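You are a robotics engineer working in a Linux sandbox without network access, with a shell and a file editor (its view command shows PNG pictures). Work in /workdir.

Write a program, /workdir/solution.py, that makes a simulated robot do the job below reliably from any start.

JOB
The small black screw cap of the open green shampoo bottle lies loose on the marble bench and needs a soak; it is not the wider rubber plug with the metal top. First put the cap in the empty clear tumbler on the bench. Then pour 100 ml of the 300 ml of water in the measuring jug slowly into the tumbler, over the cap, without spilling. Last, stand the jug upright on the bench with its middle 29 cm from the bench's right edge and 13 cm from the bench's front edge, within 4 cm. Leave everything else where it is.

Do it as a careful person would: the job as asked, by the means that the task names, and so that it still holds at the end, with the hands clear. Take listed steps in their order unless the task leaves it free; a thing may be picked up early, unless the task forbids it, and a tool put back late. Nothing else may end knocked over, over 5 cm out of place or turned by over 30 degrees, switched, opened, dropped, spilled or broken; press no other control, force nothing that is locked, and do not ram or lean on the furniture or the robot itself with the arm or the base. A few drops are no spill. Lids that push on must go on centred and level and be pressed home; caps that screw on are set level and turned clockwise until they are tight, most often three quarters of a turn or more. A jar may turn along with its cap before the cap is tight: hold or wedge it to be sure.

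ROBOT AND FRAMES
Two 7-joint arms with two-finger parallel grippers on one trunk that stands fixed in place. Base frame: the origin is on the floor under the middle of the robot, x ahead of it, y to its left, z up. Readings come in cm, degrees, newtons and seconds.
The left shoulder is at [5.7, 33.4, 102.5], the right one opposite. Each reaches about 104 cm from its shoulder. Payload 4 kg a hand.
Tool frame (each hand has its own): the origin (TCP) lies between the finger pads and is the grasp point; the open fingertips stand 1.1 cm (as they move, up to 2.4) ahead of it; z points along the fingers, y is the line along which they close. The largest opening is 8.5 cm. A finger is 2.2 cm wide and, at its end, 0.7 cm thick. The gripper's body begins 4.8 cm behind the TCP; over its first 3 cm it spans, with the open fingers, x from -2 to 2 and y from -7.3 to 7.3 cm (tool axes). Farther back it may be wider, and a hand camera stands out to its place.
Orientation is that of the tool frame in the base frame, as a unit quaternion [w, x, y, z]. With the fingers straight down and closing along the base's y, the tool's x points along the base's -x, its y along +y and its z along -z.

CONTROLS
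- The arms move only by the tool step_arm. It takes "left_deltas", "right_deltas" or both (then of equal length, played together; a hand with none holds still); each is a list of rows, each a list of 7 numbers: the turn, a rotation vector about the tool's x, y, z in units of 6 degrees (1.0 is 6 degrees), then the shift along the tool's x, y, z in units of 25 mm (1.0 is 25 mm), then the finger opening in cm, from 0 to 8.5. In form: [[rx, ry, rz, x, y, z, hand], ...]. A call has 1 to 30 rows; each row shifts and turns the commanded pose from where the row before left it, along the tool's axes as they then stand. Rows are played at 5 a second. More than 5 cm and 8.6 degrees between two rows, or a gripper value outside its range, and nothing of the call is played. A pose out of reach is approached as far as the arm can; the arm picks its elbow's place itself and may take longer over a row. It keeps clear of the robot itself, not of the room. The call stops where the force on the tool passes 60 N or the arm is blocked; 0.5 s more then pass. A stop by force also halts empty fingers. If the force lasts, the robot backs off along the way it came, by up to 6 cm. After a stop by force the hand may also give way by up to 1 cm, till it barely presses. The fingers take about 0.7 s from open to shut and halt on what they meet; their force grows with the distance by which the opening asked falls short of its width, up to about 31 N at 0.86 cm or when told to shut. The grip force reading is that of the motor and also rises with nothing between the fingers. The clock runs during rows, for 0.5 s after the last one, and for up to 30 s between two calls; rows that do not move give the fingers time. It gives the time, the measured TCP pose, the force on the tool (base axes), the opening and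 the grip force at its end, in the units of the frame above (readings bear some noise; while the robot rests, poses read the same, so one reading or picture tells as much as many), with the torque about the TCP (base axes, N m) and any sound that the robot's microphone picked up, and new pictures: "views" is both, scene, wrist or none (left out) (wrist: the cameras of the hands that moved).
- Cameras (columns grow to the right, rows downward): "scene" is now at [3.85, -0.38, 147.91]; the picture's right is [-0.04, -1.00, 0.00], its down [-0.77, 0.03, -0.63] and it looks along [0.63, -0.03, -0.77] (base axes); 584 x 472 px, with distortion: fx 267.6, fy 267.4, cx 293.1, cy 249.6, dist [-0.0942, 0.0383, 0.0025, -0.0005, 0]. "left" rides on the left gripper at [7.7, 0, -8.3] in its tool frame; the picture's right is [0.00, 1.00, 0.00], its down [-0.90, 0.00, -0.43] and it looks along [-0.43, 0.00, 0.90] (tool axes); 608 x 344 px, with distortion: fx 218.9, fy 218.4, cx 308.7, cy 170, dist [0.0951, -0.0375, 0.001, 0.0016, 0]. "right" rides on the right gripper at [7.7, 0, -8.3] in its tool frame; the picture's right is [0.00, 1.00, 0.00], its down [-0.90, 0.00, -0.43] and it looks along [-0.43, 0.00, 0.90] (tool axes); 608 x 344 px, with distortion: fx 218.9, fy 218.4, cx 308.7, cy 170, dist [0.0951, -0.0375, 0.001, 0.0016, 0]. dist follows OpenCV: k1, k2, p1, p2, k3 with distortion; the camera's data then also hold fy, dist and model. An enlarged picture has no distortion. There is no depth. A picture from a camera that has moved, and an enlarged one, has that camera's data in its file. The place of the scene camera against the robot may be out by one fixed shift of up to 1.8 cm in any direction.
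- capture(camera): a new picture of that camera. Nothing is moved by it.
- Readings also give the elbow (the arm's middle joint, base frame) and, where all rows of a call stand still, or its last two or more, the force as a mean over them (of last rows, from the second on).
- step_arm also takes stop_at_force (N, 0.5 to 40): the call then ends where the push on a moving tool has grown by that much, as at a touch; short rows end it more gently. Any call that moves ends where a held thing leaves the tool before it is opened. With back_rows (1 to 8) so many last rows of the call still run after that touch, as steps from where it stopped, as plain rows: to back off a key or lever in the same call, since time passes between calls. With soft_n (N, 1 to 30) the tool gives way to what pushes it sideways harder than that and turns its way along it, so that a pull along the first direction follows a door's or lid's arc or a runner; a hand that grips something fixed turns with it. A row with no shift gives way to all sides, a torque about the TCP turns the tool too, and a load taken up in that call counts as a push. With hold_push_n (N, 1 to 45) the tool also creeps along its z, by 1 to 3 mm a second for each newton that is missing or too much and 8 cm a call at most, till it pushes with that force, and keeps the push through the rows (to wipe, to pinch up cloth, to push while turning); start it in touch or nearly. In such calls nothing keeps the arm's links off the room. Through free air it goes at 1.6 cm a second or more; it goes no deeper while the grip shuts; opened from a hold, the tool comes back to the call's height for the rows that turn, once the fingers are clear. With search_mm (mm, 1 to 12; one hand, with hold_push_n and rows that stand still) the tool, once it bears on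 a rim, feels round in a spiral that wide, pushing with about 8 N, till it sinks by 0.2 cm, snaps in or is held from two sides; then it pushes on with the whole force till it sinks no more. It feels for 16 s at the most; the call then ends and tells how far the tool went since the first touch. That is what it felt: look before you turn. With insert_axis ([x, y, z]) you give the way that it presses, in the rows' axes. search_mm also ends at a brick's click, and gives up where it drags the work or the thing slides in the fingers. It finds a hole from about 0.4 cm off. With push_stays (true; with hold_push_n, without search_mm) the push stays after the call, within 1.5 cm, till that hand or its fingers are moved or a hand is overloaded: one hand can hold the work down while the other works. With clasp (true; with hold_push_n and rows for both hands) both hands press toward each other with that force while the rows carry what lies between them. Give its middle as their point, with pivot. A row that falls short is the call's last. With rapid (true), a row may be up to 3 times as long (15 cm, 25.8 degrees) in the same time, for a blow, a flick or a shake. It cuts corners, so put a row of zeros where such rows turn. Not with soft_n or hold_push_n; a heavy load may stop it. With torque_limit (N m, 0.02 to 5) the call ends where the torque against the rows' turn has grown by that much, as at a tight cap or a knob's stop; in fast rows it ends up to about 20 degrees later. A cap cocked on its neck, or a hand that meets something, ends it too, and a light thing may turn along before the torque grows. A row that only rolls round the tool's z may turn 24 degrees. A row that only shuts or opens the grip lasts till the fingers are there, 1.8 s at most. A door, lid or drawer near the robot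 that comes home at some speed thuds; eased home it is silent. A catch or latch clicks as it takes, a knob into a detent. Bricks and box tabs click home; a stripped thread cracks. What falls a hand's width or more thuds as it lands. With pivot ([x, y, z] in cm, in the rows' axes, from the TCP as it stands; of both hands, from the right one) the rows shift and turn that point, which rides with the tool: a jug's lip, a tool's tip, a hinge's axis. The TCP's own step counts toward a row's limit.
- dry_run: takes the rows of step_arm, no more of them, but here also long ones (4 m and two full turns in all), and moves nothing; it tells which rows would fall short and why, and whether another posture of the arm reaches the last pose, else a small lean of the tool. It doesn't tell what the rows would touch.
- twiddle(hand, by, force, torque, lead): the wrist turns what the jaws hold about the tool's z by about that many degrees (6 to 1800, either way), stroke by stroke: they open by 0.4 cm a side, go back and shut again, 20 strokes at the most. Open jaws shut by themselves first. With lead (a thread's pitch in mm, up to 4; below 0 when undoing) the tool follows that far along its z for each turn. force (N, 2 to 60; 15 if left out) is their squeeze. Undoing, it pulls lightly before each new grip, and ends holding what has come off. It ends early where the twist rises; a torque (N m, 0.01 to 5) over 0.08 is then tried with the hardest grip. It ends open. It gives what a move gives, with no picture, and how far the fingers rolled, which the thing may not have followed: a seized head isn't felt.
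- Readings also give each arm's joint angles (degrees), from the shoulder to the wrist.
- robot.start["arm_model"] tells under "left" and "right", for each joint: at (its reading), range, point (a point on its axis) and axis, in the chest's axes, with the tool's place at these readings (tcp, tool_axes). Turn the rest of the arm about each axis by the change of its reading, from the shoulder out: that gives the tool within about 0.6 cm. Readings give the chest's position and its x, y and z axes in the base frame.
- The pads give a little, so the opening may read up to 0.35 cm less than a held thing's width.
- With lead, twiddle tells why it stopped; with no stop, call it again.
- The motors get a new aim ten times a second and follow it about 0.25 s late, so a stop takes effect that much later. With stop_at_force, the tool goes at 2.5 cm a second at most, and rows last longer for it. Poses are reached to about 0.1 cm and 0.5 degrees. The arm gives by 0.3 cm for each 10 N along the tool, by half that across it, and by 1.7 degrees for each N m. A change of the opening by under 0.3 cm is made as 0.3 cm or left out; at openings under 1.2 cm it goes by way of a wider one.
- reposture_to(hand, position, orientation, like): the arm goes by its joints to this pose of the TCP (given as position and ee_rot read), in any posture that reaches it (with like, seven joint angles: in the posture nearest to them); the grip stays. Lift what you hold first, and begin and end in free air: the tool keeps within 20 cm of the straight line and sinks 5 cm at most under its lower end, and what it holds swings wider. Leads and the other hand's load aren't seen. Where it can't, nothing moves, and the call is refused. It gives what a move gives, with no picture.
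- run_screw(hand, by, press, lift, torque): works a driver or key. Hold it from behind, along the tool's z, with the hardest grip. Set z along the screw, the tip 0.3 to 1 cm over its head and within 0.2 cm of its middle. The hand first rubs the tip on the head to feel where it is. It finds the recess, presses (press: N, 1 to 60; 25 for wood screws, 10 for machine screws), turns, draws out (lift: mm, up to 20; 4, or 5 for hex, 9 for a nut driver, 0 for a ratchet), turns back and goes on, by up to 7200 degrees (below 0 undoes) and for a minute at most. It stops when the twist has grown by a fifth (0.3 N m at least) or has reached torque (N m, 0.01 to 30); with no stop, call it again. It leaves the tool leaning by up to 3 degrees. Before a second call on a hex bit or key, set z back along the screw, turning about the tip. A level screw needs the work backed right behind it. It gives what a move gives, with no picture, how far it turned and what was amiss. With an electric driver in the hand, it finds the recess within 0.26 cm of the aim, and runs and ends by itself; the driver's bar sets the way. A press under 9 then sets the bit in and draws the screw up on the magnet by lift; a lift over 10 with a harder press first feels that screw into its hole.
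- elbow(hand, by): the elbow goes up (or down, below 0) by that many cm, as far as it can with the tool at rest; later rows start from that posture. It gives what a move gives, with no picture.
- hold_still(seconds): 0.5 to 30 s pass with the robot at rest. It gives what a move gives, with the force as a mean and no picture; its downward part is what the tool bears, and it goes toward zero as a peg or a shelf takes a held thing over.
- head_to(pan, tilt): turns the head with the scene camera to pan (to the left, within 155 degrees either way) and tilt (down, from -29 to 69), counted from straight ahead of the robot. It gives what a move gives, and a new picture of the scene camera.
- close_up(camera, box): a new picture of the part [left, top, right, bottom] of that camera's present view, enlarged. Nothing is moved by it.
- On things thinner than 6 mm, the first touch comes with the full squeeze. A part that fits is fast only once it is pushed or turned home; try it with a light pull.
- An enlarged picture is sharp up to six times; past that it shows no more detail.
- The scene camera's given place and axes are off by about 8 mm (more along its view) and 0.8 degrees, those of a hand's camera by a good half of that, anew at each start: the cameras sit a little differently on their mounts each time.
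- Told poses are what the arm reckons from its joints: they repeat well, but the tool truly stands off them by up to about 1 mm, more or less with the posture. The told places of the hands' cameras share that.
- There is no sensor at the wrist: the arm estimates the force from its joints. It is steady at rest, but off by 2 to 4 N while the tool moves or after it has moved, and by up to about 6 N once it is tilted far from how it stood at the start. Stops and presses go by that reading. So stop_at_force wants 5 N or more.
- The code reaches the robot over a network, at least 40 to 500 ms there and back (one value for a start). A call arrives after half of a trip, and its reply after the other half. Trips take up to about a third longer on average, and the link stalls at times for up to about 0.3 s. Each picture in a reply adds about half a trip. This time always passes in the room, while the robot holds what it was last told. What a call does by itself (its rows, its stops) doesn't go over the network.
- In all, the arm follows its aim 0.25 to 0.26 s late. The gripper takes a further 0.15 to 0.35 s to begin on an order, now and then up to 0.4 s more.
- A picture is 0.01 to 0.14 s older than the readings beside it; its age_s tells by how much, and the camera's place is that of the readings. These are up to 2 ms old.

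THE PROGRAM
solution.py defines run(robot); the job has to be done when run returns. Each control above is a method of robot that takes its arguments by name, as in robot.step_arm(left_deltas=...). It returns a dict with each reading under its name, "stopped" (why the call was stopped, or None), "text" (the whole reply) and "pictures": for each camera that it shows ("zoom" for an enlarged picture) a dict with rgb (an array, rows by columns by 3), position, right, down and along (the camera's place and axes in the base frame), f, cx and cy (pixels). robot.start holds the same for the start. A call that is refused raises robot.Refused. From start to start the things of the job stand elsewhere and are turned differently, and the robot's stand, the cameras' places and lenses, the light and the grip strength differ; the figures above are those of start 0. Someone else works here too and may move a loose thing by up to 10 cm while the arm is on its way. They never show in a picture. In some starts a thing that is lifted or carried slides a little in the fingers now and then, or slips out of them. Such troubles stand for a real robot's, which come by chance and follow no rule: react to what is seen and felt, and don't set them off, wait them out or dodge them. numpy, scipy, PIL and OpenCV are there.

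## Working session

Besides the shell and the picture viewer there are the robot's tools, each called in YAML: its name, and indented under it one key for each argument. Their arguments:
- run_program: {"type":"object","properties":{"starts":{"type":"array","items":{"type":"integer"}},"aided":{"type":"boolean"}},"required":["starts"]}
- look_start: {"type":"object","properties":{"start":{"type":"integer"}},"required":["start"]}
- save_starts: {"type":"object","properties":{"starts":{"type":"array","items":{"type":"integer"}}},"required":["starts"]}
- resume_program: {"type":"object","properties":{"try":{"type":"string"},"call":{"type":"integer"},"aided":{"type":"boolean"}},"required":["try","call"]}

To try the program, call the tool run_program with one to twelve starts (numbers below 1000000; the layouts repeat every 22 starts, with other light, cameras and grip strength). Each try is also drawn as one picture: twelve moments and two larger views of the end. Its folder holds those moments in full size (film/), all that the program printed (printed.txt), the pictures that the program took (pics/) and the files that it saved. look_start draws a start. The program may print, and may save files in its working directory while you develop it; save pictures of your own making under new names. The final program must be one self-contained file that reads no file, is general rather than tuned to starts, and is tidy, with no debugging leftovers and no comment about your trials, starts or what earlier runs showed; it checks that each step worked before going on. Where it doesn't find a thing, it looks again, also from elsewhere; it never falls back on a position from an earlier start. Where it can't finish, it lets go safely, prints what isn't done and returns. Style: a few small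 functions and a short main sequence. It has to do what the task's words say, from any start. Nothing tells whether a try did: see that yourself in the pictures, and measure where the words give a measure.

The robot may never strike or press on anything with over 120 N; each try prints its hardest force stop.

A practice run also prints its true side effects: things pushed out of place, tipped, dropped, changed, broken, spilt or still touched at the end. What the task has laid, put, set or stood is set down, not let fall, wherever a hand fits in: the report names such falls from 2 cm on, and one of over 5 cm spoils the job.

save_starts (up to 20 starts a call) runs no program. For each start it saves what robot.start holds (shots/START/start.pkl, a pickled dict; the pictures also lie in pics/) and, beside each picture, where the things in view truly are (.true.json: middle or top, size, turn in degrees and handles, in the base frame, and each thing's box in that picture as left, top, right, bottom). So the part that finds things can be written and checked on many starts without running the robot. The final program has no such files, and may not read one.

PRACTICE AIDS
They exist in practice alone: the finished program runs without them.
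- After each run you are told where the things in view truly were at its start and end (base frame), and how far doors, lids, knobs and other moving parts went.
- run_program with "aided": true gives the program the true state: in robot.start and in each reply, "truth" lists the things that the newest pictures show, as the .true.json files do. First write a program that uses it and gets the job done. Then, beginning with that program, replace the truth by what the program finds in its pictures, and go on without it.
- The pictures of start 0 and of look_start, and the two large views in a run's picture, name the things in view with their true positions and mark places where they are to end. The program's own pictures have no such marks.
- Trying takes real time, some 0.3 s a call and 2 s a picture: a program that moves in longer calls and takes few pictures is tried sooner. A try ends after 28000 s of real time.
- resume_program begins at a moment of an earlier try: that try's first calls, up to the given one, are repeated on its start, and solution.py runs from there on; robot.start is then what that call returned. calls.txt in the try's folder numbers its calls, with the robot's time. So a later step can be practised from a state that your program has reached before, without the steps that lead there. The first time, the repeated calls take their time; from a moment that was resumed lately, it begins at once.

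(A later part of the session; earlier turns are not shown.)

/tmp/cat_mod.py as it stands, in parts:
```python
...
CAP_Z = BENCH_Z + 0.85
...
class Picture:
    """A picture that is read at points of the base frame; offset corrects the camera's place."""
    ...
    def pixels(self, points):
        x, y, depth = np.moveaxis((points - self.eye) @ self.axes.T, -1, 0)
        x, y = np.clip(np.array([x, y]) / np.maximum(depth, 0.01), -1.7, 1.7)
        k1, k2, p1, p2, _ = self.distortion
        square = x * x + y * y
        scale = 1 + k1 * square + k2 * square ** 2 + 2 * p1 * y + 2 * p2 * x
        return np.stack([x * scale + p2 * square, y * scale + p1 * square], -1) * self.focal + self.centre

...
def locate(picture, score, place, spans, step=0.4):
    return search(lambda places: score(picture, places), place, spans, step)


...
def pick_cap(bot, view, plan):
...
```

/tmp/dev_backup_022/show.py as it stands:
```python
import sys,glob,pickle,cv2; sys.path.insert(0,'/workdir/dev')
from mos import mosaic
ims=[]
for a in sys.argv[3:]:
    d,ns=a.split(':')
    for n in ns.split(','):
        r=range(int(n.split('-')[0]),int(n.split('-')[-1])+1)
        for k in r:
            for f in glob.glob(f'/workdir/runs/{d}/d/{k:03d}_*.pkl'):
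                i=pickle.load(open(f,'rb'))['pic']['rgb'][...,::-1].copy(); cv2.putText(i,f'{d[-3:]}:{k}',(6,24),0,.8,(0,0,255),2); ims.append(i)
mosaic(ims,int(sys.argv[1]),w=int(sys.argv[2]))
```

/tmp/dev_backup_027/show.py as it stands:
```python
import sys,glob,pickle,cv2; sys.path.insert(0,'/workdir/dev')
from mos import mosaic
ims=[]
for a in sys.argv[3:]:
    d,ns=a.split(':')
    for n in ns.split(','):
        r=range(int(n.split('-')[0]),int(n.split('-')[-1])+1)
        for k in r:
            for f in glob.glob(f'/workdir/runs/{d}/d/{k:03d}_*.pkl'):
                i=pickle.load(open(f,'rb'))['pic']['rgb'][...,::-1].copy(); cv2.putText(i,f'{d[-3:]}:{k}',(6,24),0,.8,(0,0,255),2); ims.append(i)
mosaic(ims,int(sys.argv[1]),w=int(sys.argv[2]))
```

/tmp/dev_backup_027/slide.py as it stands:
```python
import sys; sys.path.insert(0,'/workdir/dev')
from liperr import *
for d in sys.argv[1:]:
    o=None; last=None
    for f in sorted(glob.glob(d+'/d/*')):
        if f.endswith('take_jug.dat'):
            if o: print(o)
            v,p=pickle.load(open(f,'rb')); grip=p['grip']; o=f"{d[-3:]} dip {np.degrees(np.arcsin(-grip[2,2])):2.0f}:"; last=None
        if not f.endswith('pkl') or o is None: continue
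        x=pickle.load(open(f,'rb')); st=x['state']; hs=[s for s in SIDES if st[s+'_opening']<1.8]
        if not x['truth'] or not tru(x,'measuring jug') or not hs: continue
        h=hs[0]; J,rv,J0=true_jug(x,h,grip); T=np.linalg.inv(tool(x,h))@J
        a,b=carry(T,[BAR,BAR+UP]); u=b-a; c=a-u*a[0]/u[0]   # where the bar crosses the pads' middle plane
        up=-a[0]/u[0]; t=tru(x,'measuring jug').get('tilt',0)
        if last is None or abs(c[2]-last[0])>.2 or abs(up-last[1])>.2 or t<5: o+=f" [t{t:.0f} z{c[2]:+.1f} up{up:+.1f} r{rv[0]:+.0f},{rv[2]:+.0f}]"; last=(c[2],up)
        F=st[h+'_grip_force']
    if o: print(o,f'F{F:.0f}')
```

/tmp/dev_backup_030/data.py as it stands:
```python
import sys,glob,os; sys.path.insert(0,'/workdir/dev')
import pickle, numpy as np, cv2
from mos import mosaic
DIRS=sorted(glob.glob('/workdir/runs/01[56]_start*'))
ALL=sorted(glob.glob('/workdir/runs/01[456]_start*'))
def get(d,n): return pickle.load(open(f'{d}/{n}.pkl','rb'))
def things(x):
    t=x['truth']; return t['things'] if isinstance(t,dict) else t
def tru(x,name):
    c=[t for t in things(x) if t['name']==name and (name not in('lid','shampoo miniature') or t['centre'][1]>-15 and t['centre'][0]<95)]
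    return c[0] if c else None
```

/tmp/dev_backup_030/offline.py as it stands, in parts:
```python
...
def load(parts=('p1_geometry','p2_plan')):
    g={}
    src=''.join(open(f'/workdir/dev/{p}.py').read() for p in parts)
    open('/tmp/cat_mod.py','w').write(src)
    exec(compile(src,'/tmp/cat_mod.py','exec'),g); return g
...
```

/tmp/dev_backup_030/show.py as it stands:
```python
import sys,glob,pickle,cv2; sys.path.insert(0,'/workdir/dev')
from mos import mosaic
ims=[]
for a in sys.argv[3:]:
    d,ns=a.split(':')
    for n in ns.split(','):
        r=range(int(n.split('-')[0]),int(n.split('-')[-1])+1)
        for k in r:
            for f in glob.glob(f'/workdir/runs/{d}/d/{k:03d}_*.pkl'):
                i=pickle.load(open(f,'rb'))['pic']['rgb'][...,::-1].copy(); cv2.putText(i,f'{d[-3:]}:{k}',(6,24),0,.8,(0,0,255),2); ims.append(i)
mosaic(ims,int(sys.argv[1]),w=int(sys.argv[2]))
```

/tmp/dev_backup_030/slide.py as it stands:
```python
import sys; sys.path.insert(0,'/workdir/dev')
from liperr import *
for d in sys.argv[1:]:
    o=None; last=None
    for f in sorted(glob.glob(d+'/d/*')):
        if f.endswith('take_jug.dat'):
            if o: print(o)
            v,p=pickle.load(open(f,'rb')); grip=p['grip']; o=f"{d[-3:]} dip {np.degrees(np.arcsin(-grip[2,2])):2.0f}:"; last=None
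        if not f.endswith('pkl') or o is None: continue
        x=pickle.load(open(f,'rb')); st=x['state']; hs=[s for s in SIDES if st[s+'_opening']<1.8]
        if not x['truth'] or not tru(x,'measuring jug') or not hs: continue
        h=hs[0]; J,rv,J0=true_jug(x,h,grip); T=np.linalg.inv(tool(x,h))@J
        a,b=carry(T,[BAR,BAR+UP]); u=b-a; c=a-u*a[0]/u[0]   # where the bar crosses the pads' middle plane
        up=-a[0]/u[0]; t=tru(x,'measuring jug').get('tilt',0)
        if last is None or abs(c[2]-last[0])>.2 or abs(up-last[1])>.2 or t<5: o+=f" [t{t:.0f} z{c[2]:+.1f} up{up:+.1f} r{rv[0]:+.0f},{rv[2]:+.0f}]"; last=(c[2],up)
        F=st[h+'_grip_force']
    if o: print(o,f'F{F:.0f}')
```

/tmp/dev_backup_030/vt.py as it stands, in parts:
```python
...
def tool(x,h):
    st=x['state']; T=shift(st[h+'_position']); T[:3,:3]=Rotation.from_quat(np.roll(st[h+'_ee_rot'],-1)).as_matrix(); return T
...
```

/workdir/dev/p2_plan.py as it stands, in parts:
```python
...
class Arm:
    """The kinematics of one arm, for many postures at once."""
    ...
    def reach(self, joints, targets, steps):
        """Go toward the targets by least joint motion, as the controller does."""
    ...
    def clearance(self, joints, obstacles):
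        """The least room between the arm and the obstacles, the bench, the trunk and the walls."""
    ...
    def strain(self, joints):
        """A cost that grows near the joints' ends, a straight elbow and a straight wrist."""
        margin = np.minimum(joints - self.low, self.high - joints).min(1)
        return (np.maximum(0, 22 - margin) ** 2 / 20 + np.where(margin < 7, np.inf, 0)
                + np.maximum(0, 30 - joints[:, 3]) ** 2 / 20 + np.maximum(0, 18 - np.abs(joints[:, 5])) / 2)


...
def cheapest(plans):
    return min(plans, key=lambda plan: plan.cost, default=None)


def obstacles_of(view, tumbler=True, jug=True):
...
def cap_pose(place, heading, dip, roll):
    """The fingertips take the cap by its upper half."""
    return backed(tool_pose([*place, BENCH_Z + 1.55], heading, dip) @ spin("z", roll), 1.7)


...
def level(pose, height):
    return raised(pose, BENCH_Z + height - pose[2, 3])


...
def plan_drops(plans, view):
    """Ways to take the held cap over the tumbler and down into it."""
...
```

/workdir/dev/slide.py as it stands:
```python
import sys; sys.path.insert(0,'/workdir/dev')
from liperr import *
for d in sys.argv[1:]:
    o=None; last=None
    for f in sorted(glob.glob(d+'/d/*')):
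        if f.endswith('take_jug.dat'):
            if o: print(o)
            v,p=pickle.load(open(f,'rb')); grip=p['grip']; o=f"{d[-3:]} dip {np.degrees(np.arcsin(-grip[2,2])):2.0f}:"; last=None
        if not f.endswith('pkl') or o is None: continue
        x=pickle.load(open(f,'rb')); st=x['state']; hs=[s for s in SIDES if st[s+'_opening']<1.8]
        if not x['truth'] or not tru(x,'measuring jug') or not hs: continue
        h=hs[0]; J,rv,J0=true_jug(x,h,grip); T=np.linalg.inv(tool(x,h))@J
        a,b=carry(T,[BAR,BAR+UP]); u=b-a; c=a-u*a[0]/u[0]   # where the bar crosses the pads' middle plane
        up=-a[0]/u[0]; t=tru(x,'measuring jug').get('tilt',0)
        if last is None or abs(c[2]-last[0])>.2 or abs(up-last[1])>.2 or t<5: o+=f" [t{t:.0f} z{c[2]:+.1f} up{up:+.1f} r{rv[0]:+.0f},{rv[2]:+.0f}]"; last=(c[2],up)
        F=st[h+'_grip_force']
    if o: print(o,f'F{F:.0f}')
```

run_program:
  starts: [242,245,260,261,252,257,254,250,267,282]
  aided: true

```text
start 242: the program ran to its end; ended at 232 s after 108 calls; force stops 0; side effects: none; picture: runs/032_start242/film.png
truly, at the start (base frame, cm): lid middle [72.0, 24.0, 80.8], turned -90.0 degrees; tumbler middle [66.2, 5.6, 84.6], turned 119.0 degrees; measuring jug middle [72.5, -20.8, 87.3], turned 158.0 degrees; front strip top [72.8, -2.8, 80.0], turned -90.0 degrees; bathroom door middle [27.5, 82.1, 100.4], turned to 0.0 degrees (shut 0.0, open 88.0); door knob middle [57.4, 81.5, 98.5], turned to -0.0 degrees (shut 0.0, open 60.0); door bolt middle [58.5, 78.9, 84.2], slid to 0.0 (shut 0.0, open 2.6); shampoo miniature middle [62.3, 38.1, 82.7], turned 40.0 degrees
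truly, at the end (base frame, cm): tumbler middle [66.2, 5.6, 84.6], turned 119.0 degrees; measuring jug middle [73.6, -29.3, 87.3], turned 60.0 degrees; front strip top [72.8, -2.8, 80.0], turned -90.0 degrees; bathroom door middle [27.5, 82.1, 100.4], turned to 0.0 degrees (shut 0.0, open 88.0)
truly, parts that move: bathroom door turns from 0 (shut) to 88 (open) degrees: 0 at the start, 0 to 0 on the way, 0 at the end; door knob turns from 0 (shut) to 60 (open) degrees: -0 at the start, -0 to -0 on the way, -0 at the end; door bolt slides from 0 (shut) to 26 (open) mm: 0 at the start, 0 to 0 on the way, 0 at the end; spray trigger turns from 0 (shut) to 20 (open) degrees: -0 at the start, -0 to -0 on the way, -0 at the end; soap box flap turns from 0 (shut) to 88 (open) degrees: 0 at the start, 0 to 0 on the way, 0 at the end; empty soap box flap turns from 0 (shut) to 88 (open) degrees: 62 at the start, 62 to 62 on the way, 62 at the end; shower cap box flap turns from 0 (shut) to 88 (open) degrees: 0 at the start, 0 to 0 on the way, 0 at the end
The cap is in the tumbler.
About 94 ml have been poured.
The jug stands at its place.

start 245: the program ran to its end; ended at 266 s after 112 calls; force stops 0; side effects: none; picture: runs/032_start245/film.png
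truly, at the start (base frame, cm): lid middle [77.0, 34.0, 80.8], turned -90.0 degrees; tumbler middle [69.5, 8.5, 84.6], turned 56.0 degrees; measuring jug middle [74.3, -8.9, 87.3], turned 69.0 degrees
truly, at the end (base frame, cm): tumbler middle [69.5, 8.5, 84.6], turned 56.0 degrees; measuring jug middle [79.1, -17.9, 87.3], turned 80.0 degrees; front strip top [77.8, 7.2, 80.0], turned -90.0 degrees; bathroom door middle [32.5, 92.1, 100.4], turned to 0.0 degrees (shut 0.0, open 88.0)
truly, parts that move: bathroom door turns from 0 (shut) to 88 (open) degrees: 0 at the start, 0 to 0 on the way, 0 at the end; spray trigger turns from 0 (shut) to 20 (open) degrees: -0 at the start, -0 to -0 on the way, -0 at the end; empty soap box flap turns from 0 (shut) to 88 (open) degrees: 62 at the start, 62 to 62 on the way, 62 at the end; shower cap box flap turns from 0 (shut) to 88 (open) degrees: 0 at the start, 0 to 0 on the way, 0 at the end; soap box flap turns from 0 (shut) to 88 (open) degrees: 0 at the start, 0 to 0 on the way, 0 at the end
The cap is in the tumbler.
About 106 ml have been poured.
The jug stands at its place.

start 260: the program ran to its end; ended at 300 s after 145 calls; force stops 0; side effects: none; picture: runs/032_start260/film.png
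truly, at the start (base frame, cm): lid middle [77.0, 24.0, 80.8], turned -90.0 degrees; tumbler middle [72.3, 16.7, 84.6], turned 172.0 degrees; measuring jug middle [75.2, -1.6, 87.3], turned -134.0 degrees; bathroom door middle [32.5, 82.1, 100.4], turned to 0.0 degrees (shut 0.0, open 88.0)
truly, at the end (base frame, cm): tumbler middle [72.3, 16.7, 84.6], turned 172.0 degrees; measuring jug middle [78.8, -31.6, 87.3], turned -56.0 degrees; front strip top [77.8, -2.8, 80.0], turned -90.0 degrees; bathroom door middle [32.5, 82.1, 100.4], turned to 0.0 degrees (shut 0.0, open 88.0)
truly, parts that move: bathroom door turns from 0 (shut) to 88 (open) degrees: 0 at the start, 0 to 0 on the way, 0 at the end; door knob turns from 0 (shut) to 60 (open) degrees: -0 at the start, -0 to -0 on the way, -0 at the end; spray trigger turns from 0 (shut) to 20 (open) degrees: -0 at the start, -0 to -0 on the way, -0 at the end; empty soap box flap turns from 0 (shut) to 88 (open) degrees: 62 at the start, 62 to 62 on the way, 62 at the end; shower cap box flap turns from 0 (shut) to 88 (open) degrees: 0 at the start, 0 to 0 on the way, 0 at the end; soap box flap turns from 0 (shut) to 88 (open) degrees: 0 at the start, 0 to 0 on the way, 0 at the end
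Trouble: the cap can't be taken to the tumbler.
Trouble: the cap has moved.
The cap is in the tumbler.
About 109 ml have been poured.
The jug stands at its place.

start 261: the program ran to its end; ended at 224 s after 111 calls; force stops 0; side effects: none; picture: runs/032_start261/film.png
truly, at the start (base frame, cm): lid middle [72.0, 34.0, 80.8], turned -90.0 degrees; tumbler middle [75.4, 41.8, 84.6], turned 21.0 degrees; measuring jug middle [70.1, 0.3, 87.3], turned -129.0 degrees; front strip top [72.8, 7.2, 80.0], turned -90.0 degrees
truly, at the end (base frame, cm): tumbler middle [75.4, 41.8, 84.6], turned 21.0 degrees; measuring jug middle [72.8, -20.0, 87.3], turned -138.0 degrees; front strip top [72.8, 7.2, 80.0], turned -90.0 degrees; bathroom door middle [27.5, 92.1, 100.4], turned to 0.0 degrees (shut 0.0, open 88.0)
truly, parts that move: bathroom door turns from 0 (shut) to 88 (open) degrees: 0 at the start, 0 to 0 on the way, 0 at the end; spray trigger turns from 0 (shut) to 20 (open) degrees: -0 at the start, -0 to -0 on the way, -0 at the end; empty soap box flap turns from 0 (shut) to 88 (open) degrees: 62 at the start, 62 to 62 on the way, 62 at the end; shower cap box flap turns from 0 (shut) to 88 (open) degrees: 0 at the start, 0 to 0 on the way, 0 at the end; soap box flap turns from 0 (shut) to 88 (open) degrees: 0 at the start, 0 to 0 on the way, 0 at the end
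The cap is in the tumbler.
About 101 ml have been poured.
The jug stands at its place.

start 252: the program ran to its end; ended at 199 s after 87 calls; force stops 0; side effects: none; picture: runs/032_start252/film.png
truly, at the start (base frame, cm): lid middle [77.0, 29.0, 80.8], turned -90.0 degrees; tumbler middle [82.0, 18.7, 84.6], turned -158.0 degrees; measuring jug middle [70.6, -0.6, 87.3], turned -90.0 degrees
truly, at the end (base frame, cm): lid middle [81.7, 20.3, 83.4], turned -100.0 degrees; tumbler middle [82.0, 18.7, 84.6], turned -158.0 degrees; measuring jug middle [79.0, -25.7, 87.3], turned -60.0 degrees; front strip top [77.8, 2.2, 80.0], turned -90.0 degrees; bathroom door middle [32.5, 87.1, 100.4], turned to 0.0 degrees (shut 0.0, open 88.0)
truly, parts that move: bathroom door turns from 0 (shut) to 88 (open) degrees: 0 at the start, 0 to 0 on the way, 0 at the end; spray trigger turns from 0 (shut) to 20 (open) degrees: -0 at the start, -0 to -0 on the way, -0 at the end; empty soap box flap turns from 0 (shut) to 88 (open) degrees: 62 at the start, 62 to 62 on the way, 62 at the end; shower cap box flap turns from 0 (shut) to 88 (open) degrees: 0 at the start, 0 to 0 on the way, 0 at the end; soap box flap turns from 0 (shut) to 88 (open) degrees: 0 at the start, 0 to 0 on the way, 0 at the end
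The cap is in the tumbler.
About 102 ml have been poured.
The jug stands at its place.

start 257: the program ran to its end; ended at 172 s after 86 calls; force stops 0; side effects: none; picture: runs/032_start257/film.png
truly, at the start (base frame, cm): lid middle [77.0, 34.0, 80.8], turned -90.0 degrees; tumbler middle [74.8, 44.3, 84.6], turned 37.0 degrees; measuring jug middle [83.5, -7.2, 87.3], turned -161.0 degrees; front strip top [77.8, 7.2, 80.0], turned -90.0 degrees
truly, at the end (base frame, cm): tumbler middle [74.8, 44.3, 84.6], turned 37.0 degrees; measuring jug middle [77.4, -20.8, 87.3], turned -139.0 degrees; front strip top [77.8, 7.2, 80.0], turned -90.0 degrees; bathroom door middle [32.5, 92.1, 100.4], turned to 0.0 degrees (shut 0.0, open 88.0)
truly, parts that move: bathroom door turns from 0 (shut) to 88 (open) degrees: 0 at the start, 0 to 0 on the way, 0 at the end; spray trigger turns from 0 (shut) to 20 (open) degrees: -0 at the start, -0 to -0 on the way, -0 at the end; empty soap box flap turns from 0 (shut) to 88 (open) degrees: 62 at the start, 62 to 62 on the way, 62 at the end; shower cap box flap turns from 0 (shut) to 88 (open) degrees: 0 at the start, 0 to 0 on the way, 0 at the end; soap box flap turns from 0 (shut) to 88 (open) degrees: 0 at the start, 0 to 0 on the way, 0 at the end
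The cap is in the tumbler.
About 95 ml have been poured.
The jug stands at its place.

start 254: the program ran to its end; ended at 166 s after 88 calls; force stops 0; side effects: none; picture: runs/032_start254/film.png
truly, at the start (base frame, cm): lid middle [72.0, 29.0, 80.8], turned -90.0 degrees; tumbler middle [65.2, 13.8, 84.6], turned -143.0 degrees; measuring jug middle [74.3, -5.0, 87.3], turned -147.0 degrees; front strip top [72.8, 2.2, 80.0], turned -90.0 degrees; bathroom door middle [27.5, 87.1, 100.4], turned to 0.0 degrees (shut 0.0, open 88.0)
truly, at the end (base frame, cm): lid middle [64.2, 15.7, 83.1], turned -96.0 degrees; tumbler middle [65.2, 13.8, 84.6], turned -143.0 degrees; measuring jug middle [73.9, -26.1, 87.3], turned -35.0 degrees; front strip top [72.8, 2.2, 80.0], turned -90.0 degrees; bathroom door middle [27.5, 87.1, 100.4], turned to 0.0 degrees (shut 0.0, open 88.0)
truly, parts that move: bathroom door turns from 0 (shut) to 88 (open) degrees: 0 at the start, 0 to 0 on the way, 0 at the end; spray trigger turns from 0 (shut) to 20 (open) degrees: -0 at the start, -0 to -0 on the way, -0 at the end; empty soap box flap turns from 0 (shut) to 88 (open) degrees: 62 at the start, 62 to 62 on the way, 62 at the end; shower cap box flap turns from 0 (shut) to 88 (open) degrees: 0 at the start, 0 to 0 on the way, 0 at the end; soap box flap turns from 0 (shut) to 88 (open) degrees: 0 at the start, 0 to 0 on the way, 0 at the end
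The cap is in the tumbler.
About 98 ml have been poured.
The jug stands at its place.

start 250: the program ran to its end; ended at 247 s after 133 calls; force stops 0; side effects: none; picture: runs/032_start250/film.png
truly, at the start (base frame, cm): lid middle [77.0, 29.0, 80.8], turned -90.0 degrees; tumbler middle [73.1, 6.5, 84.6], turned -161.0 degrees; measuring jug middle [77.6, -14.4, 87.3], turned -164.0 degrees; front strip top [77.8, 2.2, 80.0], turned -90.0 degrees; bathroom door middle [32.5, 87.1, 100.4], turned to 0.0 degrees (shut 0.0, open 88.0); door knob middle [62.4, 86.5, 98.5], turned to -0.0 degrees (shut 0.0, open 60.0)
truly, at the end (base frame, cm): lid middle [74.5, 6.3, 83.5], turned -32.0 degrees; tumbler middle [73.1, 6.5, 84.6], turned -161.0 degrees; measuring jug middle [79.3, -26.0, 87.3], turned -59.0 degrees; front strip top [77.8, 2.2, 80.0], turned -90.0 degrees; bathroom door middle [32.5, 87.1, 100.4], turned to 0.0 degrees (shut 0.0, open 88.0)
truly, parts that move: bathroom door turns from 0 (shut) to 88 (open) degrees: 0 at the start, 0 to 0 on the way, 0 at the end; door knob turns from 0 (shut) to 60 (open) degrees: -0 at the start, -0 to -0 on the way, -0 at the end; spray trigger turns from 0 (shut) to 20 (open) degrees: -0 at the start, -0 to -0 on the way, -0 at the end; empty soap box flap turns from 0 (shut) to 88 (open) degrees: 62 at the start, 62 to 62 on the way, 62 at the end; shower cap box flap turns from 0 (shut) to 88 (open) degrees: 0 at the start, 0 to 0 on the way, 0 at the end; soap box flap turns from 0 (shut) to 88 (open) degrees: 0 at the start, 0 to 0 on the way, 0 at the end
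Trouble: the left hand did not arrive: stopped in row 11 (left hand): the held thing left the tool; the commanded pose is now the measured one.
Trouble: the left hand did not arrive: stopped in row 18 (left hand): the held thing left the tool; the commanded pose is now the measured one.
The cap is in the tumbler.
About 105 ml have been poured.
The jug stands at its place.

start 267: the program ran to its end; ended at 236 s after 112 calls; force stops 0; side effects: none; picture: runs/032_start267/film.png
truly, at the start (base frame, cm): lid middle [77.0, 34.0, 80.8], turned -90.0 degrees; tumbler middle [69.5, 8.5, 84.6], turned 56.0 degrees; measuring jug middle [74.3, -8.9, 87.3], turned 69.0 degrees; front strip top [77.8, 7.2, 80.0], turned -90.0 degrees; bathroom door middle [32.5, 92.1, 100.4], turned to 0.0 degrees (shut 0.0, open 88.0)
truly, at the end (base frame, cm): tumbler middle [69.5, 8.5, 84.6], turned 56.0 degrees; measuring jug middle [79.0, -17.9, 87.3], turned 60.0 degrees; front strip top [77.8, 7.2, 80.0], turned -90.0 degrees; bathroom door middle [32.5, 92.1, 100.4], turned to 0.0 degrees (shut 0.0, open 88.0)
truly, parts that move: bathroom door turns from 0 (shut) to 88 (open) degrees: 0 at the start, 0 to 0 on the way, 0 at the end; spray trigger turns from 0 (shut) to 20 (open) degrees: -0 at the start, -0 to -0 on the way, -0 at the end; empty soap box flap turns from 0 (shut) to 88 (open) degrees: 62 at the start, 62 to 62 on the way, 62 at the end; shower cap box flap turns from 0 (shut) to 88 (open) degrees: 0 at the start, 0 to 0 on the way, 0 at the end; soap box flap turns from 0 (shut) to 88 (open) degrees: 0 at the start, 0 to 0 on the way, 0 at the end
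The cap is in the tumbler.
About 96 ml have been poured.
The jug stands at its place.

start 282: the program ran to its end; ended at 251 s after 115 calls; force stops 0; side effects: none; picture: runs/032_start282/film.png
truly, at the start (base frame, cm): lid middle [77.0, 24.0, 80.8], turned -90.0 degrees; tumbler middle [72.3, 16.7, 84.6], turned 172.0 degrees; measuring jug middle [75.2, -1.6, 87.3], turned -134.0 degrees
truly, at the end (base frame, cm): tumbler middle [72.3, 16.7, 84.6], turned 172.0 degrees; measuring jug middle [79.0, -30.5, 87.3], turned -57.0 degrees; front strip top [77.8, -2.8, 80.0], turned -90.0 degrees; bathroom door middle [32.5, 82.1, 100.4], turned to 0.0 degrees (shut 0.0, open 88.0)
truly, parts that move: bathroom door turns from 0 (shut) to 88 (open) degrees: 0 at the start, 0 to 0 on the way, 0 at the end; door knob turns from 0 (shut) to 60 (open) degrees: -0 at the start, -0 to -0 on the way, -0 at the end; spray trigger turns from 0 (shut) to 20 (open) degrees: -0 at the start, -0 to -0 on the way, -0 at the end; soap box flap turns from 0 (shut) to 88 (open) degrees: 0 at the start, 0 to 0 on the way, 0 at the end; empty soap box flap turns from 0 (shut) to 88 (open) degrees: 62 at the start, 62 to 62 on the way, 62 at the end; shower cap box flap turns from 0 (shut) to 88 (open) degrees: 0 at the start, 0 to 0 on the way, 0 at the end
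The cap is in the tumbler.
About 104 ml have been poured.
The jug stands at its place.
```

```bash
cd /workdir; export OMP_NUM_THREADS=1; python3 dev/slide.py runs/032* | grep -v "dip  3"; echo; grep -vE "locate \((rim|tumbler)_score|confirm_t|pad_off|withdraw|water_vol|tip \([5-7][0-9]\.[0-9]" runs/032_start250/log.txt | cut -c1-190 | head -56
```

```text
242 dip 25: [t13 z-0.2 up-0.4 r-10,+6]
245 dip 36: [t1 z-0.0 up-1.2 r+0,-0]
250 dip 36: [t6 z-0.7 up-0.2 r-5,-2] [t1 z-0.1 up-0.6 r+5,-2] [t54 z-0.4 up-0.4 r+0,-3] [t4 z-0.4 up-0.1 r+3,-4] F44
254 dip 36: [t1 z-0.2 up-1.0 r-0,+0] [t1 z-0.2 up-1.0 r-1,+0] [t54 z+0.1 up-1.3 r-0,+1] [t70 z-0.0 up-1.1 r+0,+0] F29
257 dip 25: [t1 z+0.1 up-0.9 r-0,+3] [t2 z+0.1 up-0.9 r+0,+3] [t0 z+0.0 up-0.7 r-0,+2] F22
261 dip 25: [t1 z+0.1 up-0.5 r-0,+1] [t1 z+0.2 up-0.8 r+0,+2] [t1 z+0.1 up-0.9 r+0,+1] F21
267 dip 36: [t1 z+0.2 up-1.3 r+1,-2]

[   0.0     0] FAULT None /workdir/runs/032_start250
[  16.6    41] 7 survey () -> (tumbler=[73.94  7.77] goal=[ 79.53 -23.06] jug=[ 80.6  -11.97  80.  ]@15)
[  16.6    42] 7 locate (cap_score) -> ([77.71 29.81 80.85], 0.90258896)
[  16.6    42] 7 locate (cap_score) -> ([71.32  6.83 81.95], -0.016857464)
[  16.6    42] 7 find_cap () -> [77.71 29.81]
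[  16.6    44] 7 > pick_cap (cost=8.18 style=(-2.86, 78, 0) side=left)
[  28.3    48] 8 grip left 4.2 4.24 [1.0, -0.1, 1.3]
[  32.2    56] 10 locate (cap_score) -> ([76.98 29.03 80.85], 0.7336593)
[  32.2    56] 10 realign ([-0.73 -0.78]) -> None
[  36.9    66] 14 locate (cap_score) -> ([77.02 29.03 80.85], 0.8276233)
[  36.9    66] 14 realign ([0.04 0.  ]) -> None
[  41.5    74] 18 grip left 0 2.04 [-0.3, 0.9, 0.9]
[  44.0    79] STOP 19 step_arm stopped in row 11 (left hand): the held thing left the tool; the commanded pose is now the measured one
[  44.8    80] 20 grip left 0 0.0 [0.2, 0.8, -0.8]
[  44.8    80] 20 next_step TROUBLE the left hand did not arrive: stopped in row 11 (left hand): the held thing left the tool; the commanded pose is now the measured one
[  45.9    82] 21 grip left 2.7 2.68 [0.1, 0.6, -0.7]
[  51.4   115] 28 survey () -> (tumbler=[73.24  6.97] goal=[ 78.84 -23.81] jug=[ 79.89 -12.76  80.  ]@15)
[  51.4   116] 28 locate (cap_score) -> ([86.76 31.72 80.85], 0.9208803)
[  51.4   116] 28 locate (cap_score) -> ([70.53  6.12 81.95], -0.017510228)
[  51.4   116] 28 find_cap () -> [86.76 31.72]
[  51.4   119] 28 > pick_cap (cost=10.56 style=(-1.19, 60, 0) side=left)
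[  60.8   122] 29 grip left 4.2 4.2 [-0.3, -0.4, -0.1]
[  63.7   128] 31 locate (cap_score) -> ([86.87 31.63 80.85], 0.521473)
[  63.7   128] 31 realign ([ 0.11 -0.09]) -> None
[  67.5   138] 35 locate (cap_score) -> ([87.09 31.92 80.85], 0.5092383)
[  67.5   138] 35 realign ([0.22 0.29]) -> None
[  71.8   145] 39 grip left 0 2.04 [0.0, 1.3, 1.5]
[  76.0   150] STOP 40 step_arm stopped in row 18 (left hand): the held thing left the tool; the commanded pose is now the measured one
[  76.8   152] 41 grip left 0 0.0 [0.1, 0.4, 0.7]
[  76.8   152] 41 next_step TROUBLE the left hand did not arrive: stopped in row 18 (left hand): the held thing left the tool; the commanded pose is now the measured one
[  77.9   153] 42 grip left 2.7 2.68 [0.3, 0.7, 0.7]
[  83.7   188] 49 survey () -> (tumbler=[73.62  7.17] goal=[ 79.2  -23.63] jug=[ 80.22 -12.56  80.  ]@15)
[  83.7   188] 49 locate (cap_score) -> ([85.78 33.59 80.85], 0.92205614)
[  83.7   188] 49 locate (cap_score) -> ([70.82  6.41 81.95], -0.022501256)
[  83.7   188] 49 find_cap () -> [85.78 33.59]
[  83.7   191] 49 > pick_cap (cost=10.53 style=(0.13, 60, 0) side=left)
[  93.7   194] 50 grip left 4.2 4.2 [0.2, -1.0, 0.9]
[  97.2   199] 52 locate (cap_score) -> ([85.49 33.37 80.85], 0.51605076)
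[  97.2   199] 52 realign ([-0.29 -0.22]) -> None
[ 100.8   206] 56 locate (cap_score) -> ([85.6  33.46 80.85], 0.48133186)
[ 100.8   206] 56 realign ([0.11 0.09]) -> None
[ 105.4   215] 60 grip left 0 2.04 [-0.3, 0.4, 1.7]
[ 115.8   230] 64 grip left 2.7 2.72 [-0.1, 0.5, 1.3]
[ 123.3   241] 68 realign ([-0.22 -0.53]) -> None
[ 123.3   241] 68 next_step (ml=0.00 tilt=0.00) -> None
[ 124.6   259] 73 survey () -> (tumbler=[73.22  6.5 ] goal=[ 78.78 -24.28] jug=[ 79.82 -13.22  80.  ]@15)
[ 124.6   260] 73 locate (cap_score) -> ([73.93  6.28 80.85], 0.79736096)
[ 124.6   260] 73 locate (cap_score) -> ([72.82  6.19 81.95], 0.79874206)
[ 124.6   260] 73 find_cap () -> None
[ 124.6   290] 73 > take_jug (cost=70.69 lift=3 heading=135 drop=3 side=right gdip=36.00 place=[ 78.18 -23.24  80.  ]@120)
[ 147.8   303] 74 grip right 2.7 2.68 [0.8, 2.1, 0.1]
[ 161.3   325] 81 fit_jug () -> ([ 79.85 -13.75  80.07]@15, 0.63)
[ 167.0   330] 83 grip right 0 1.16 [2.9, 0.2, 1.3]
[ 167.0   330] 83 > pour ()
[ 176.2   348] 86 fit_jug () -> ([81.87 -3.11 82.29]@134, 0.49)
[ 179.2   351] 87 check_grip bar [ 0.13 -0.19 -0.45] yaw -0.7
```

```bash
cd /workdir; grep -vE "locate \(rim_score|confirm_t|pad_off|withdraw|water_vol|tip \([5-7][0-9]\.[0-9]" runs/032_start260/log.txt | cut -c1-170 | head -62
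```

```text
[   0.0     0] FAULT None /workdir/runs/032_start260
[  16.3    26] 6 locate (tumbler_score) -> ([69.5 16.6 80. ], 0.89894557)
[  16.3    27] 6 locate (tumbler_score) -> ([69.57 16.62 79.93], 0.9002057)
[  16.3    42] 7 locate (tumbler_score) -> ([69.66 16.64 80.  ], 0.9003493)
[  16.3    44] 7 survey () -> (tumbler=[69.66 16.64] goal=[ 76.47 -30.37] jug=[74.5   0.44 80.  ]@46)
[  16.3    44] 7 locate (cap_score) -> ([73.98 23.79 80.85], 0.90113735)
[  16.3    44] 7 locate (cap_score) -> ([67.57 15.09 81.95], -0.004016802)
[  16.3    44] 7 find_cap () -> [73.98 23.79]
[  16.3    47] 7 > pick_cap (cost=16.51 style=(-83.07, 70, 0) side=left)
[  27.3    50] 8 grip left 4.2 4.25 [-3.2, -1.6, 0.2]
[  32.0    58] 10 locate (cap_score) -> ([76.96 23.83 80.85], 0.5990565)
[  32.0    58] 10 realign ([2.98 0.04]) -> None
[  32.0    60] 11 locate (tumbler_score) -> ([72.68 16.69 80.  ], 0.91215116)
[  36.1    67] 14 locate (cap_score) -> ([76.91 24.21 80.85], 0.6321111)
[  36.1    67] 14 realign ([-0.04  0.38]) -> None
[  36.1    70] 15 locate (tumbler_score) -> ([72.63 17.07 80.  ], 0.91331625)
[  40.9    76] 18 grip left 0 2.03 [-1.3, 0.2, 0.8]
[  41.7    78] 19 grip left 0 2.03 [-1.2, 0.3, 0.8]
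[  45.6    85] 20 next_step TROUBLE the cap can't be taken to the tumbler
[  46.8    87] 21 grip left 2.7 2.75 [-0.9, 0.6, 0.0]
[  55.7   104] 27 locate (tumbler_score) -> ([72.57 17.03 80.  ], 0.8843705)
[  55.7   106] 27 locate (tumbler_score) -> ([72.37 17.01 80.27], 0.8909485)
[  55.7   118] 28 locate (tumbler_score) -> ([72.57 17.12 80.  ], 0.88298684)
[  55.7   121] 28 survey () -> (tumbler=[72.57 17.12] goal=[ 79.44 -29.94] jug=[77.42  0.88 80.  ]@46)
[  55.7   121] 28 locate (cap_score) -> ([76.82 24.21 80.85], 0.89623964)
[  55.7   121] 28 locate (cap_score) -> ([70.08 15.74 81.95], -0.005011749)
[  55.7   121] 28 find_cap () -> [76.82 24.21]
[  55.7   125] 28 > pick_cap (cost=19.15 style=(-82.42, 50, 0) side=left)
[  65.2   128] 29 grip left 4.2 4.25 [0.0, -1.2, -1.4]
[  70.0   136] 31 locate (cap_score) -> ([76.89 23.88 80.85], 0.49723545)
[  70.0   136] 31 realign ([ 0.07 -0.33]) -> None
[  70.0   139] 32 locate (tumbler_score) -> ([72.63 16.7  80.  ], 0.90445346)
[  73.9   147] 35 locate (cap_score) -> ([76.6  23.94 80.85], 0.39454234)
[  73.9   147] 35 next_step TROUBLE the cap has moved
[  83.3   169] 41 locate (tumbler_score) -> ([72.67 16.73 80.  ], 0.90360737)
[  83.3   171] 41 locate (tumbler_score) -> ([72.44 16.69 80.24], 0.91607094)
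[  83.3   188] 42 locate (tumbler_score) -> ([72.69 16.73 80.  ], 0.9069429)
[  83.3   190] 42 survey () -> (tumbler=[72.69 16.73] goal=[ 79.49 -30.26] jug=[77.49  0.52 80.  ]@46)
[  83.3   190] 42 locate (cap_score) -> ([76.87 23.86 80.85], 0.89466345)
[  83.3   190] 42 locate (cap_score) -> ([70.24 15.13 81.95], -0.0026326813)
[  83.3   190] 42 find_cap () -> [76.87 23.86]
[  83.3   192] 42 > pick_cap (cost=19.11 style=(-82.69, 50, 0) side=left)
[  93.7   194] 43 grip left 4.2 4.25 [0.6, -0.8, 0.6]
[  98.8   201] 45 locate (cap_score) -> ([76.98 23.99 80.85], 0.50695115)
[  98.8   201] 45 realign ([0.11 0.13]) -> None
[  98.8   203] 46 locate (tumbler_score) -> ([72.8  16.87 80.  ], 0.9097944)
[ 102.5   210] 49 locate (cap_score) -> ([76.6  24.01 80.85], 0.43419096)
[ 102.5   210] 49 realign ([-0.38  0.02]) -> None
[ 102.5   212] 50 locate (tumbler_score) -> ([72.42 16.89 80.  ], 0.9120279)
[ 106.5   218] 53 grip left 0 2.03 [-2.2, 1.0, 0.2]
[ 110.8   226] 55 locate (tumbler_score) -> ([72.39 16.72 80.  ], 0.98683816)
[ 115.6   234] 57 grip left 2.7 2.72 [-1.8, -1.0, -0.7]
[ 122.3   242] 61 locate (tumbler_score) -> ([72.39 16.86 80.  ], 0.90754765)
[ 122.3   242] 61 realign ([-0.   -0.13]) -> None
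[ 122.3   242] 61 next_step (ml=0.00 tilt=0.00) -> None
[ 123.6   251] 65 locate (tumbler_score) -> ([72.43 16.77 80.  ], 0.9080518)
[ 123.6   252] 65 locate (tumbler_score) -> ([72.37 16.74 80.04], 0.90877014)
[ 123.6   259] 66 locate (tumbler_score) -> ([72.43 16.77 80.  ], 0.9080518)
[ 123.6   261] 66 survey () -> (tumbler=[72.43 16.77] goal=[ 79.22 -30.23] jug=[77.23  0.57 80.  ]@46)
[ 123.6   261] 66 locate (cap_score) -> ([72.02 17.88 80.85], 0.77345085)
[ 123.6   261] 66 locate (cap_score) -> ([72.03 17.92 81.95], 0.74901336)
[ 123.6   261] 66 find_cap () -> None
```

```bash
cd /workdir; export OMP_NUM_THREADS=1; cat > /tmp/capslip.py <<'EOF'
import sys; sys.path.insert(0,'/workdir/dev')
from vt import *
globals().update(load(('p1_geometry','p2_plan','p3_robot','p4_vision','p5_job')))
o=[];Q=[]
for d in sorted(glob.glob('runs/02[2-9]*')+glob.glob('runs/03[12]*')):
    style=None
    for f in sorted(glob.glob(d+'/d/*')):
        if f.endswith('pick_cap.dat'): v,p=pickle.load(open(f,'rb')); style=p['style']
        if f.endswith('take_jug.dat'): break
        if not(f.endswith('left.pkl') or f.endswith('right.pkl')): continue
        x=pickle.load(open(f,'rb')); st=x['state']; h=f.split('_')[-1][:-4]
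        if not x['truth'] or not tru(x,'lid') or not 1.8<st[h+'_opening']<2.3: continue
        G=cap_pose((0,0),*style); want=(np.linalg.inv(G)@[0,0,CAP_Z,1])[:3]
        got=(np.linalg.inv(tool(x,h))@np.r_[tru(x,'lid')['centre'],1])[:3]
        o.append(f"{d[5:8]}/{d[-3:]} d{style[1]} z{got[2]:.2f} dz{got[2]-want[2]:+.2f} dx{got[0]-want[0]:+.2f} F{st[h+'_grip_force']:.0f}")
print(' | '.join(o))
# replay of the failed drop plan
d='runs/032_start260'; v,p=pickle.load(open(sorted(glob.glob(d+'/d/*pick_cap.dat'))[0],'rb')); view=Record(**v)
for a in (view.cap,view.tumbler,view.goal,view.jug[:2,3],view.clutter[:,:2]): a+=np.array([2.94,0.42])
x=pickle.load(open(d+'/d/014_left.pkl','rb')); arm=Arm(pickle.load(open('shots/18/start.pkl','rb')),'left')
j=np.array([x['state']['left_joint angles']]); G=cap_pose(view.cap,*p['style'])
for hgt in (8,6,4.5,G[2,3]-80,5,8,12,17):
    j,e=arm.reach(j,level(G,hgt)[None],10); pl=cheapest(plan_drops([Record(arm=arm,joints=j[0],pose=level(G,hgt),cost=0.)],view))
    print(round(hgt,1),j.round(0),'room',arm.clearance(j,obstacles_of(view)).round(2),'strain',arm.strain(j).round(1),pl and round(pl.cost))
EOF
python3 /tmp/capslip.py; python3 dev/show.py 2 608 032_start260:35,49 032_start250:35,56
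```

```text
022/177 d86 z2.42 dz+0.02 dx-0.21 F31 | 022/178 d78 z2.37 dz-0.01 dx-0.16 F28 | 022/180 d86 z2.45 dz+0.05 dx+0.03 F44 | 022/181 d86 z2.44 dz+0.04 dx-0.18 F35 | 022/182 d86 z2.77 dz+0.37 dx-0.86 F22 | 022/183 d70 z2.37 dz+0.01 dx-0.06 F34 | 022/184 d78 z2.44 dz+0.06 dx-0.14 F45 | 022/187 d70 z2.36 dz+0.00 dx-0.16 F27 | 022/187 d70 z2.18 dz-0.18 dx-0.10 F27 | 022/191 d70 z2.44 dz+0.09 dx+0.00 F21 | 022/193 d78 z2.35 dz-0.04 dx-0.21 F34 | 022/196 d86 z2.39 dz-0.01 dx-0.22 F41 | 023/199 d86 z2.30 dz-0.10 dx-0.17 F30 | 023/201 d78 z2.44 dz+0.06 dx-0.03 F23 | 023/202 d86 z2.45 dz+0.05 dx-0.25 F41 | 023/204 d86 z2.33 dz-0.07 dx-0.44 F25 | 023/208 d78 z2.45 dz+0.07 dx-0.04 F40 | 023/209 d70 z2.31 dz-0.05 dx-0.03 F30 | 024/205 d40 z2.04 dz-0.11 dx+0.07 F43 | 024/215 d86 z2.45 dz+0.05 dx-0.66 F22 | 026/217 d78 z2.42 dz+0.04 dx-0.07 F27 | 026/224 d86 z2.35 dz-0.05 dx-0.23 F25 | 026/231 d70 z2.31 dz-0.05 dx-0.12 F42 | 026/236 d78 z2.38 dz-0.01 dx-0.22 F34 | 028/220 d86 z2.42 dz+0.02 dx-0.26 F31 | 028/223 d78 z2.40 dz+0.01 dx-0.11 F26 | 028/230 d78 z2.46 dz+0.07 dx-0.21 F36 | 028/236 d78 z2.41 dz+0.03 dx-0.28 F34 | 028/239 d78 z2.42 dz+0.03 dx-0.16 F28 | 029/236 d78 z2.76 dz+0.37 dx-0.31 F34 | 029/241 d70 z2.27 dz-0.09 dx-0.10 F38 | 029/258 d78 z2.47 dz+0.08 dx+0.03 F19 | 031/311 d78 z2.42 dz+0.04 dx-0.17 F29 | 032/242 d86 z2.42 dz+0.02 dx-0.50 F33 | 032/245 d78 z2.45 dz+0.06 dx-0.14 F44 | 032/250 d60 z2.41 dz+0.10 dx-0.20 F44 | 032/252 d78 z2.46 dz+0.08 dx-0.03 F31 | 032/254 d86 z2.52 dz+0.12 dx-0.33 F29 | 032/257 d70 z2.37 dz+0.01 dx-0.05 F22 | 032/260 d50 z2.33 dz+0.10 dx+0.01 F38 | 032/261 d78 z2.39 dz+0.01 dx-0.00 F20 | 032/267 d78 z2.40 dz+0.02 dx-0.06 F29 | 032/282 d50 z2.22 dz-0.02 dx-0.12 F23
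8 [[ -4.  66.  -7.  29. -13.  83.  85.]] room [2.46] strain [0.] None
6 [[ -4.  66.  -7.  32. -13.  80.  86.]] room [2.49] strain [0.] None
4.5 [[ -4.  67.  -8.  33. -13.  78.  87.]] room [2.56] strain [0.] None
3.1 [[ -4.  68.  -8.  34. -13.  76.  87.]] room [2.62] strain [0.] None
5 [[ -4.  67.  -8.  33. -13.  79.  86.]] room [2.55] strain [0.] None
8 [[ -4.  66.  -7.  29. -13.  83.  85.]] room [2.46] strain [0.] None
12 [[ -3.  65.  -7.  23. -13.  89.  83.]] room [2.74] strain [2.5] None
17 [[ -2.  70.  -7.   4. -14. 103.  79.]] room [6.42] strain [inf] None
```

View /tmp/m.png

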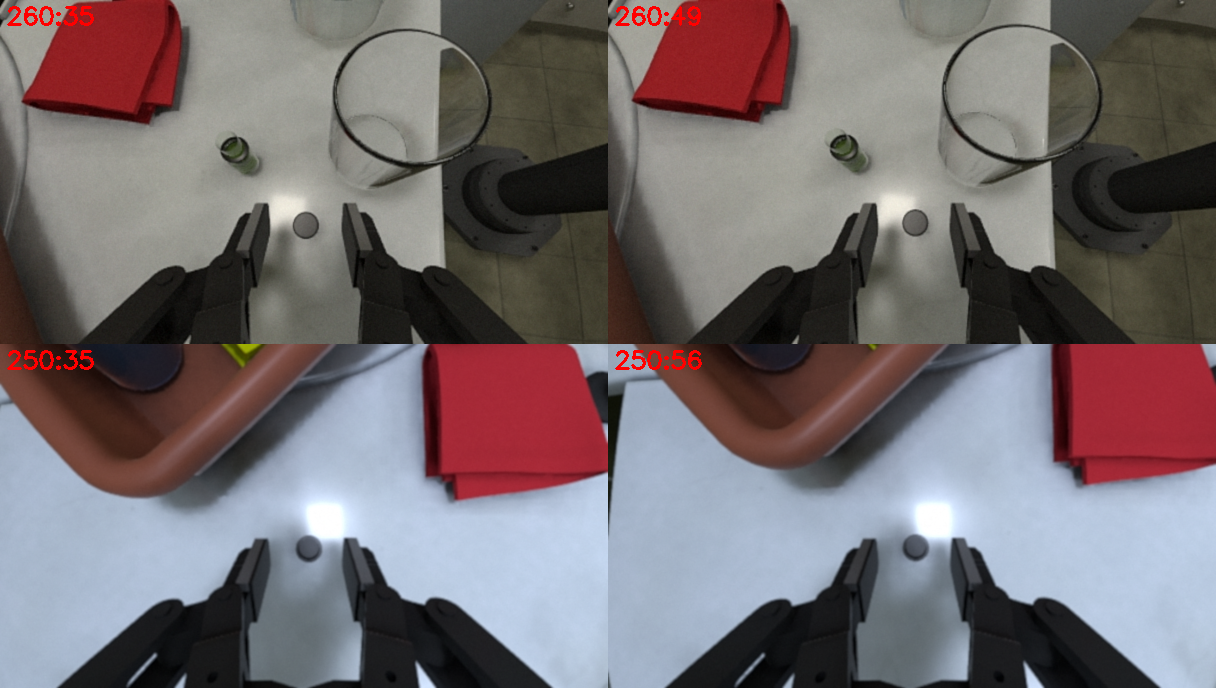

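```bash
cd /workdir; export OMP_NUM_THREADS=1; cat > /tmp/capq.py <<'EOF'
import sys; sys.path.insert(0,'/workdir/dev')
from vt import *
globals().update(load(('p1_geometry','p2_plan','p3_robot','p4_vision','p5_job')))
rng=np.random.default_rng(0);R=[]
for d in sorted(glob.glob('runs/02[2-9]*')+glob.glob('runs/03[12]*')):
    for f in sorted(glob.glob(d+'/d/*')):
        if f.endswith('take_jug.dat'): break
        if not(f.endswith('left.pkl') or f.endswith('right.pkl')): continue
        x=pickle.load(open(f,'rb')); st=x['state']; h=f.split('_')[-1][:-4]
        if not x['truth'] or not tru(x,'lid') or not 4<st[h+'_opening']<4.5: continue
        T=tool(x,h); pic=Picture(x['pic'],T[:3,:3]@x['hand'][h][0]); c=np.array(tru(x,'lid')['centre']); span=4 if T[2,3]>95 else 1.2
        p,q=locate(pic,cap_score,[*c[:2],CAP_Z],(span,span,0),0.2)
        # the same picture with the cap painted out
        rgb=x['pic']['rgb'].copy(); m=np.zeros(rgb.shape[:2],np.uint8); px=pic.pixels(p); r=pic.focal[0]*1.75/np.linalg.norm(p-pic.eye)
        cv2.circle(m,tuple(int(a) for a in px),int(r)+1,255,-1); rgb=cv2.inpaint(rgb,m,3,cv2.INPAINT_TELEA)
        _,q0=locate(Picture({**x['pic'],'rgb':rgb},T[:3,:3]@x['hand'][h][0]),cap_score,[*c[:2],CAP_Z],(span,span,0),0.2)
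        R.append((span,q,q0,np.linalg.norm(p[:2]-c[:2])))
R=np.array(R)
for s in (4,1.2):
    r=R[R[:,0]==s]; print(s,len(r),'present',np.sort(r[:,1])[:8].round(2),'absent',np.sort(r[:,2])[-8:].round(2),'err',np.sort(r[:,3])[-6:].round(2))
EOF
python3 /tmp/capq.py
```

```text
4 59 present [0.5  0.51 0.52 0.52 0.55 0.57 0.59 0.59] absent [0.04 0.05 0.05 0.06 0.06 0.07 0.08 0.14] err [0.78 0.83 0.84 1.07 1.13 1.23]
1.2 58 present [0.4  0.43 0.48 0.51 0.51 0.63 0.72 0.72] absent [0.1  0.12 0.12 0.12 0.15 0.15 0.19 0.37] err [0.45 0.58 0.58 0.67 0.68 0.75]
```

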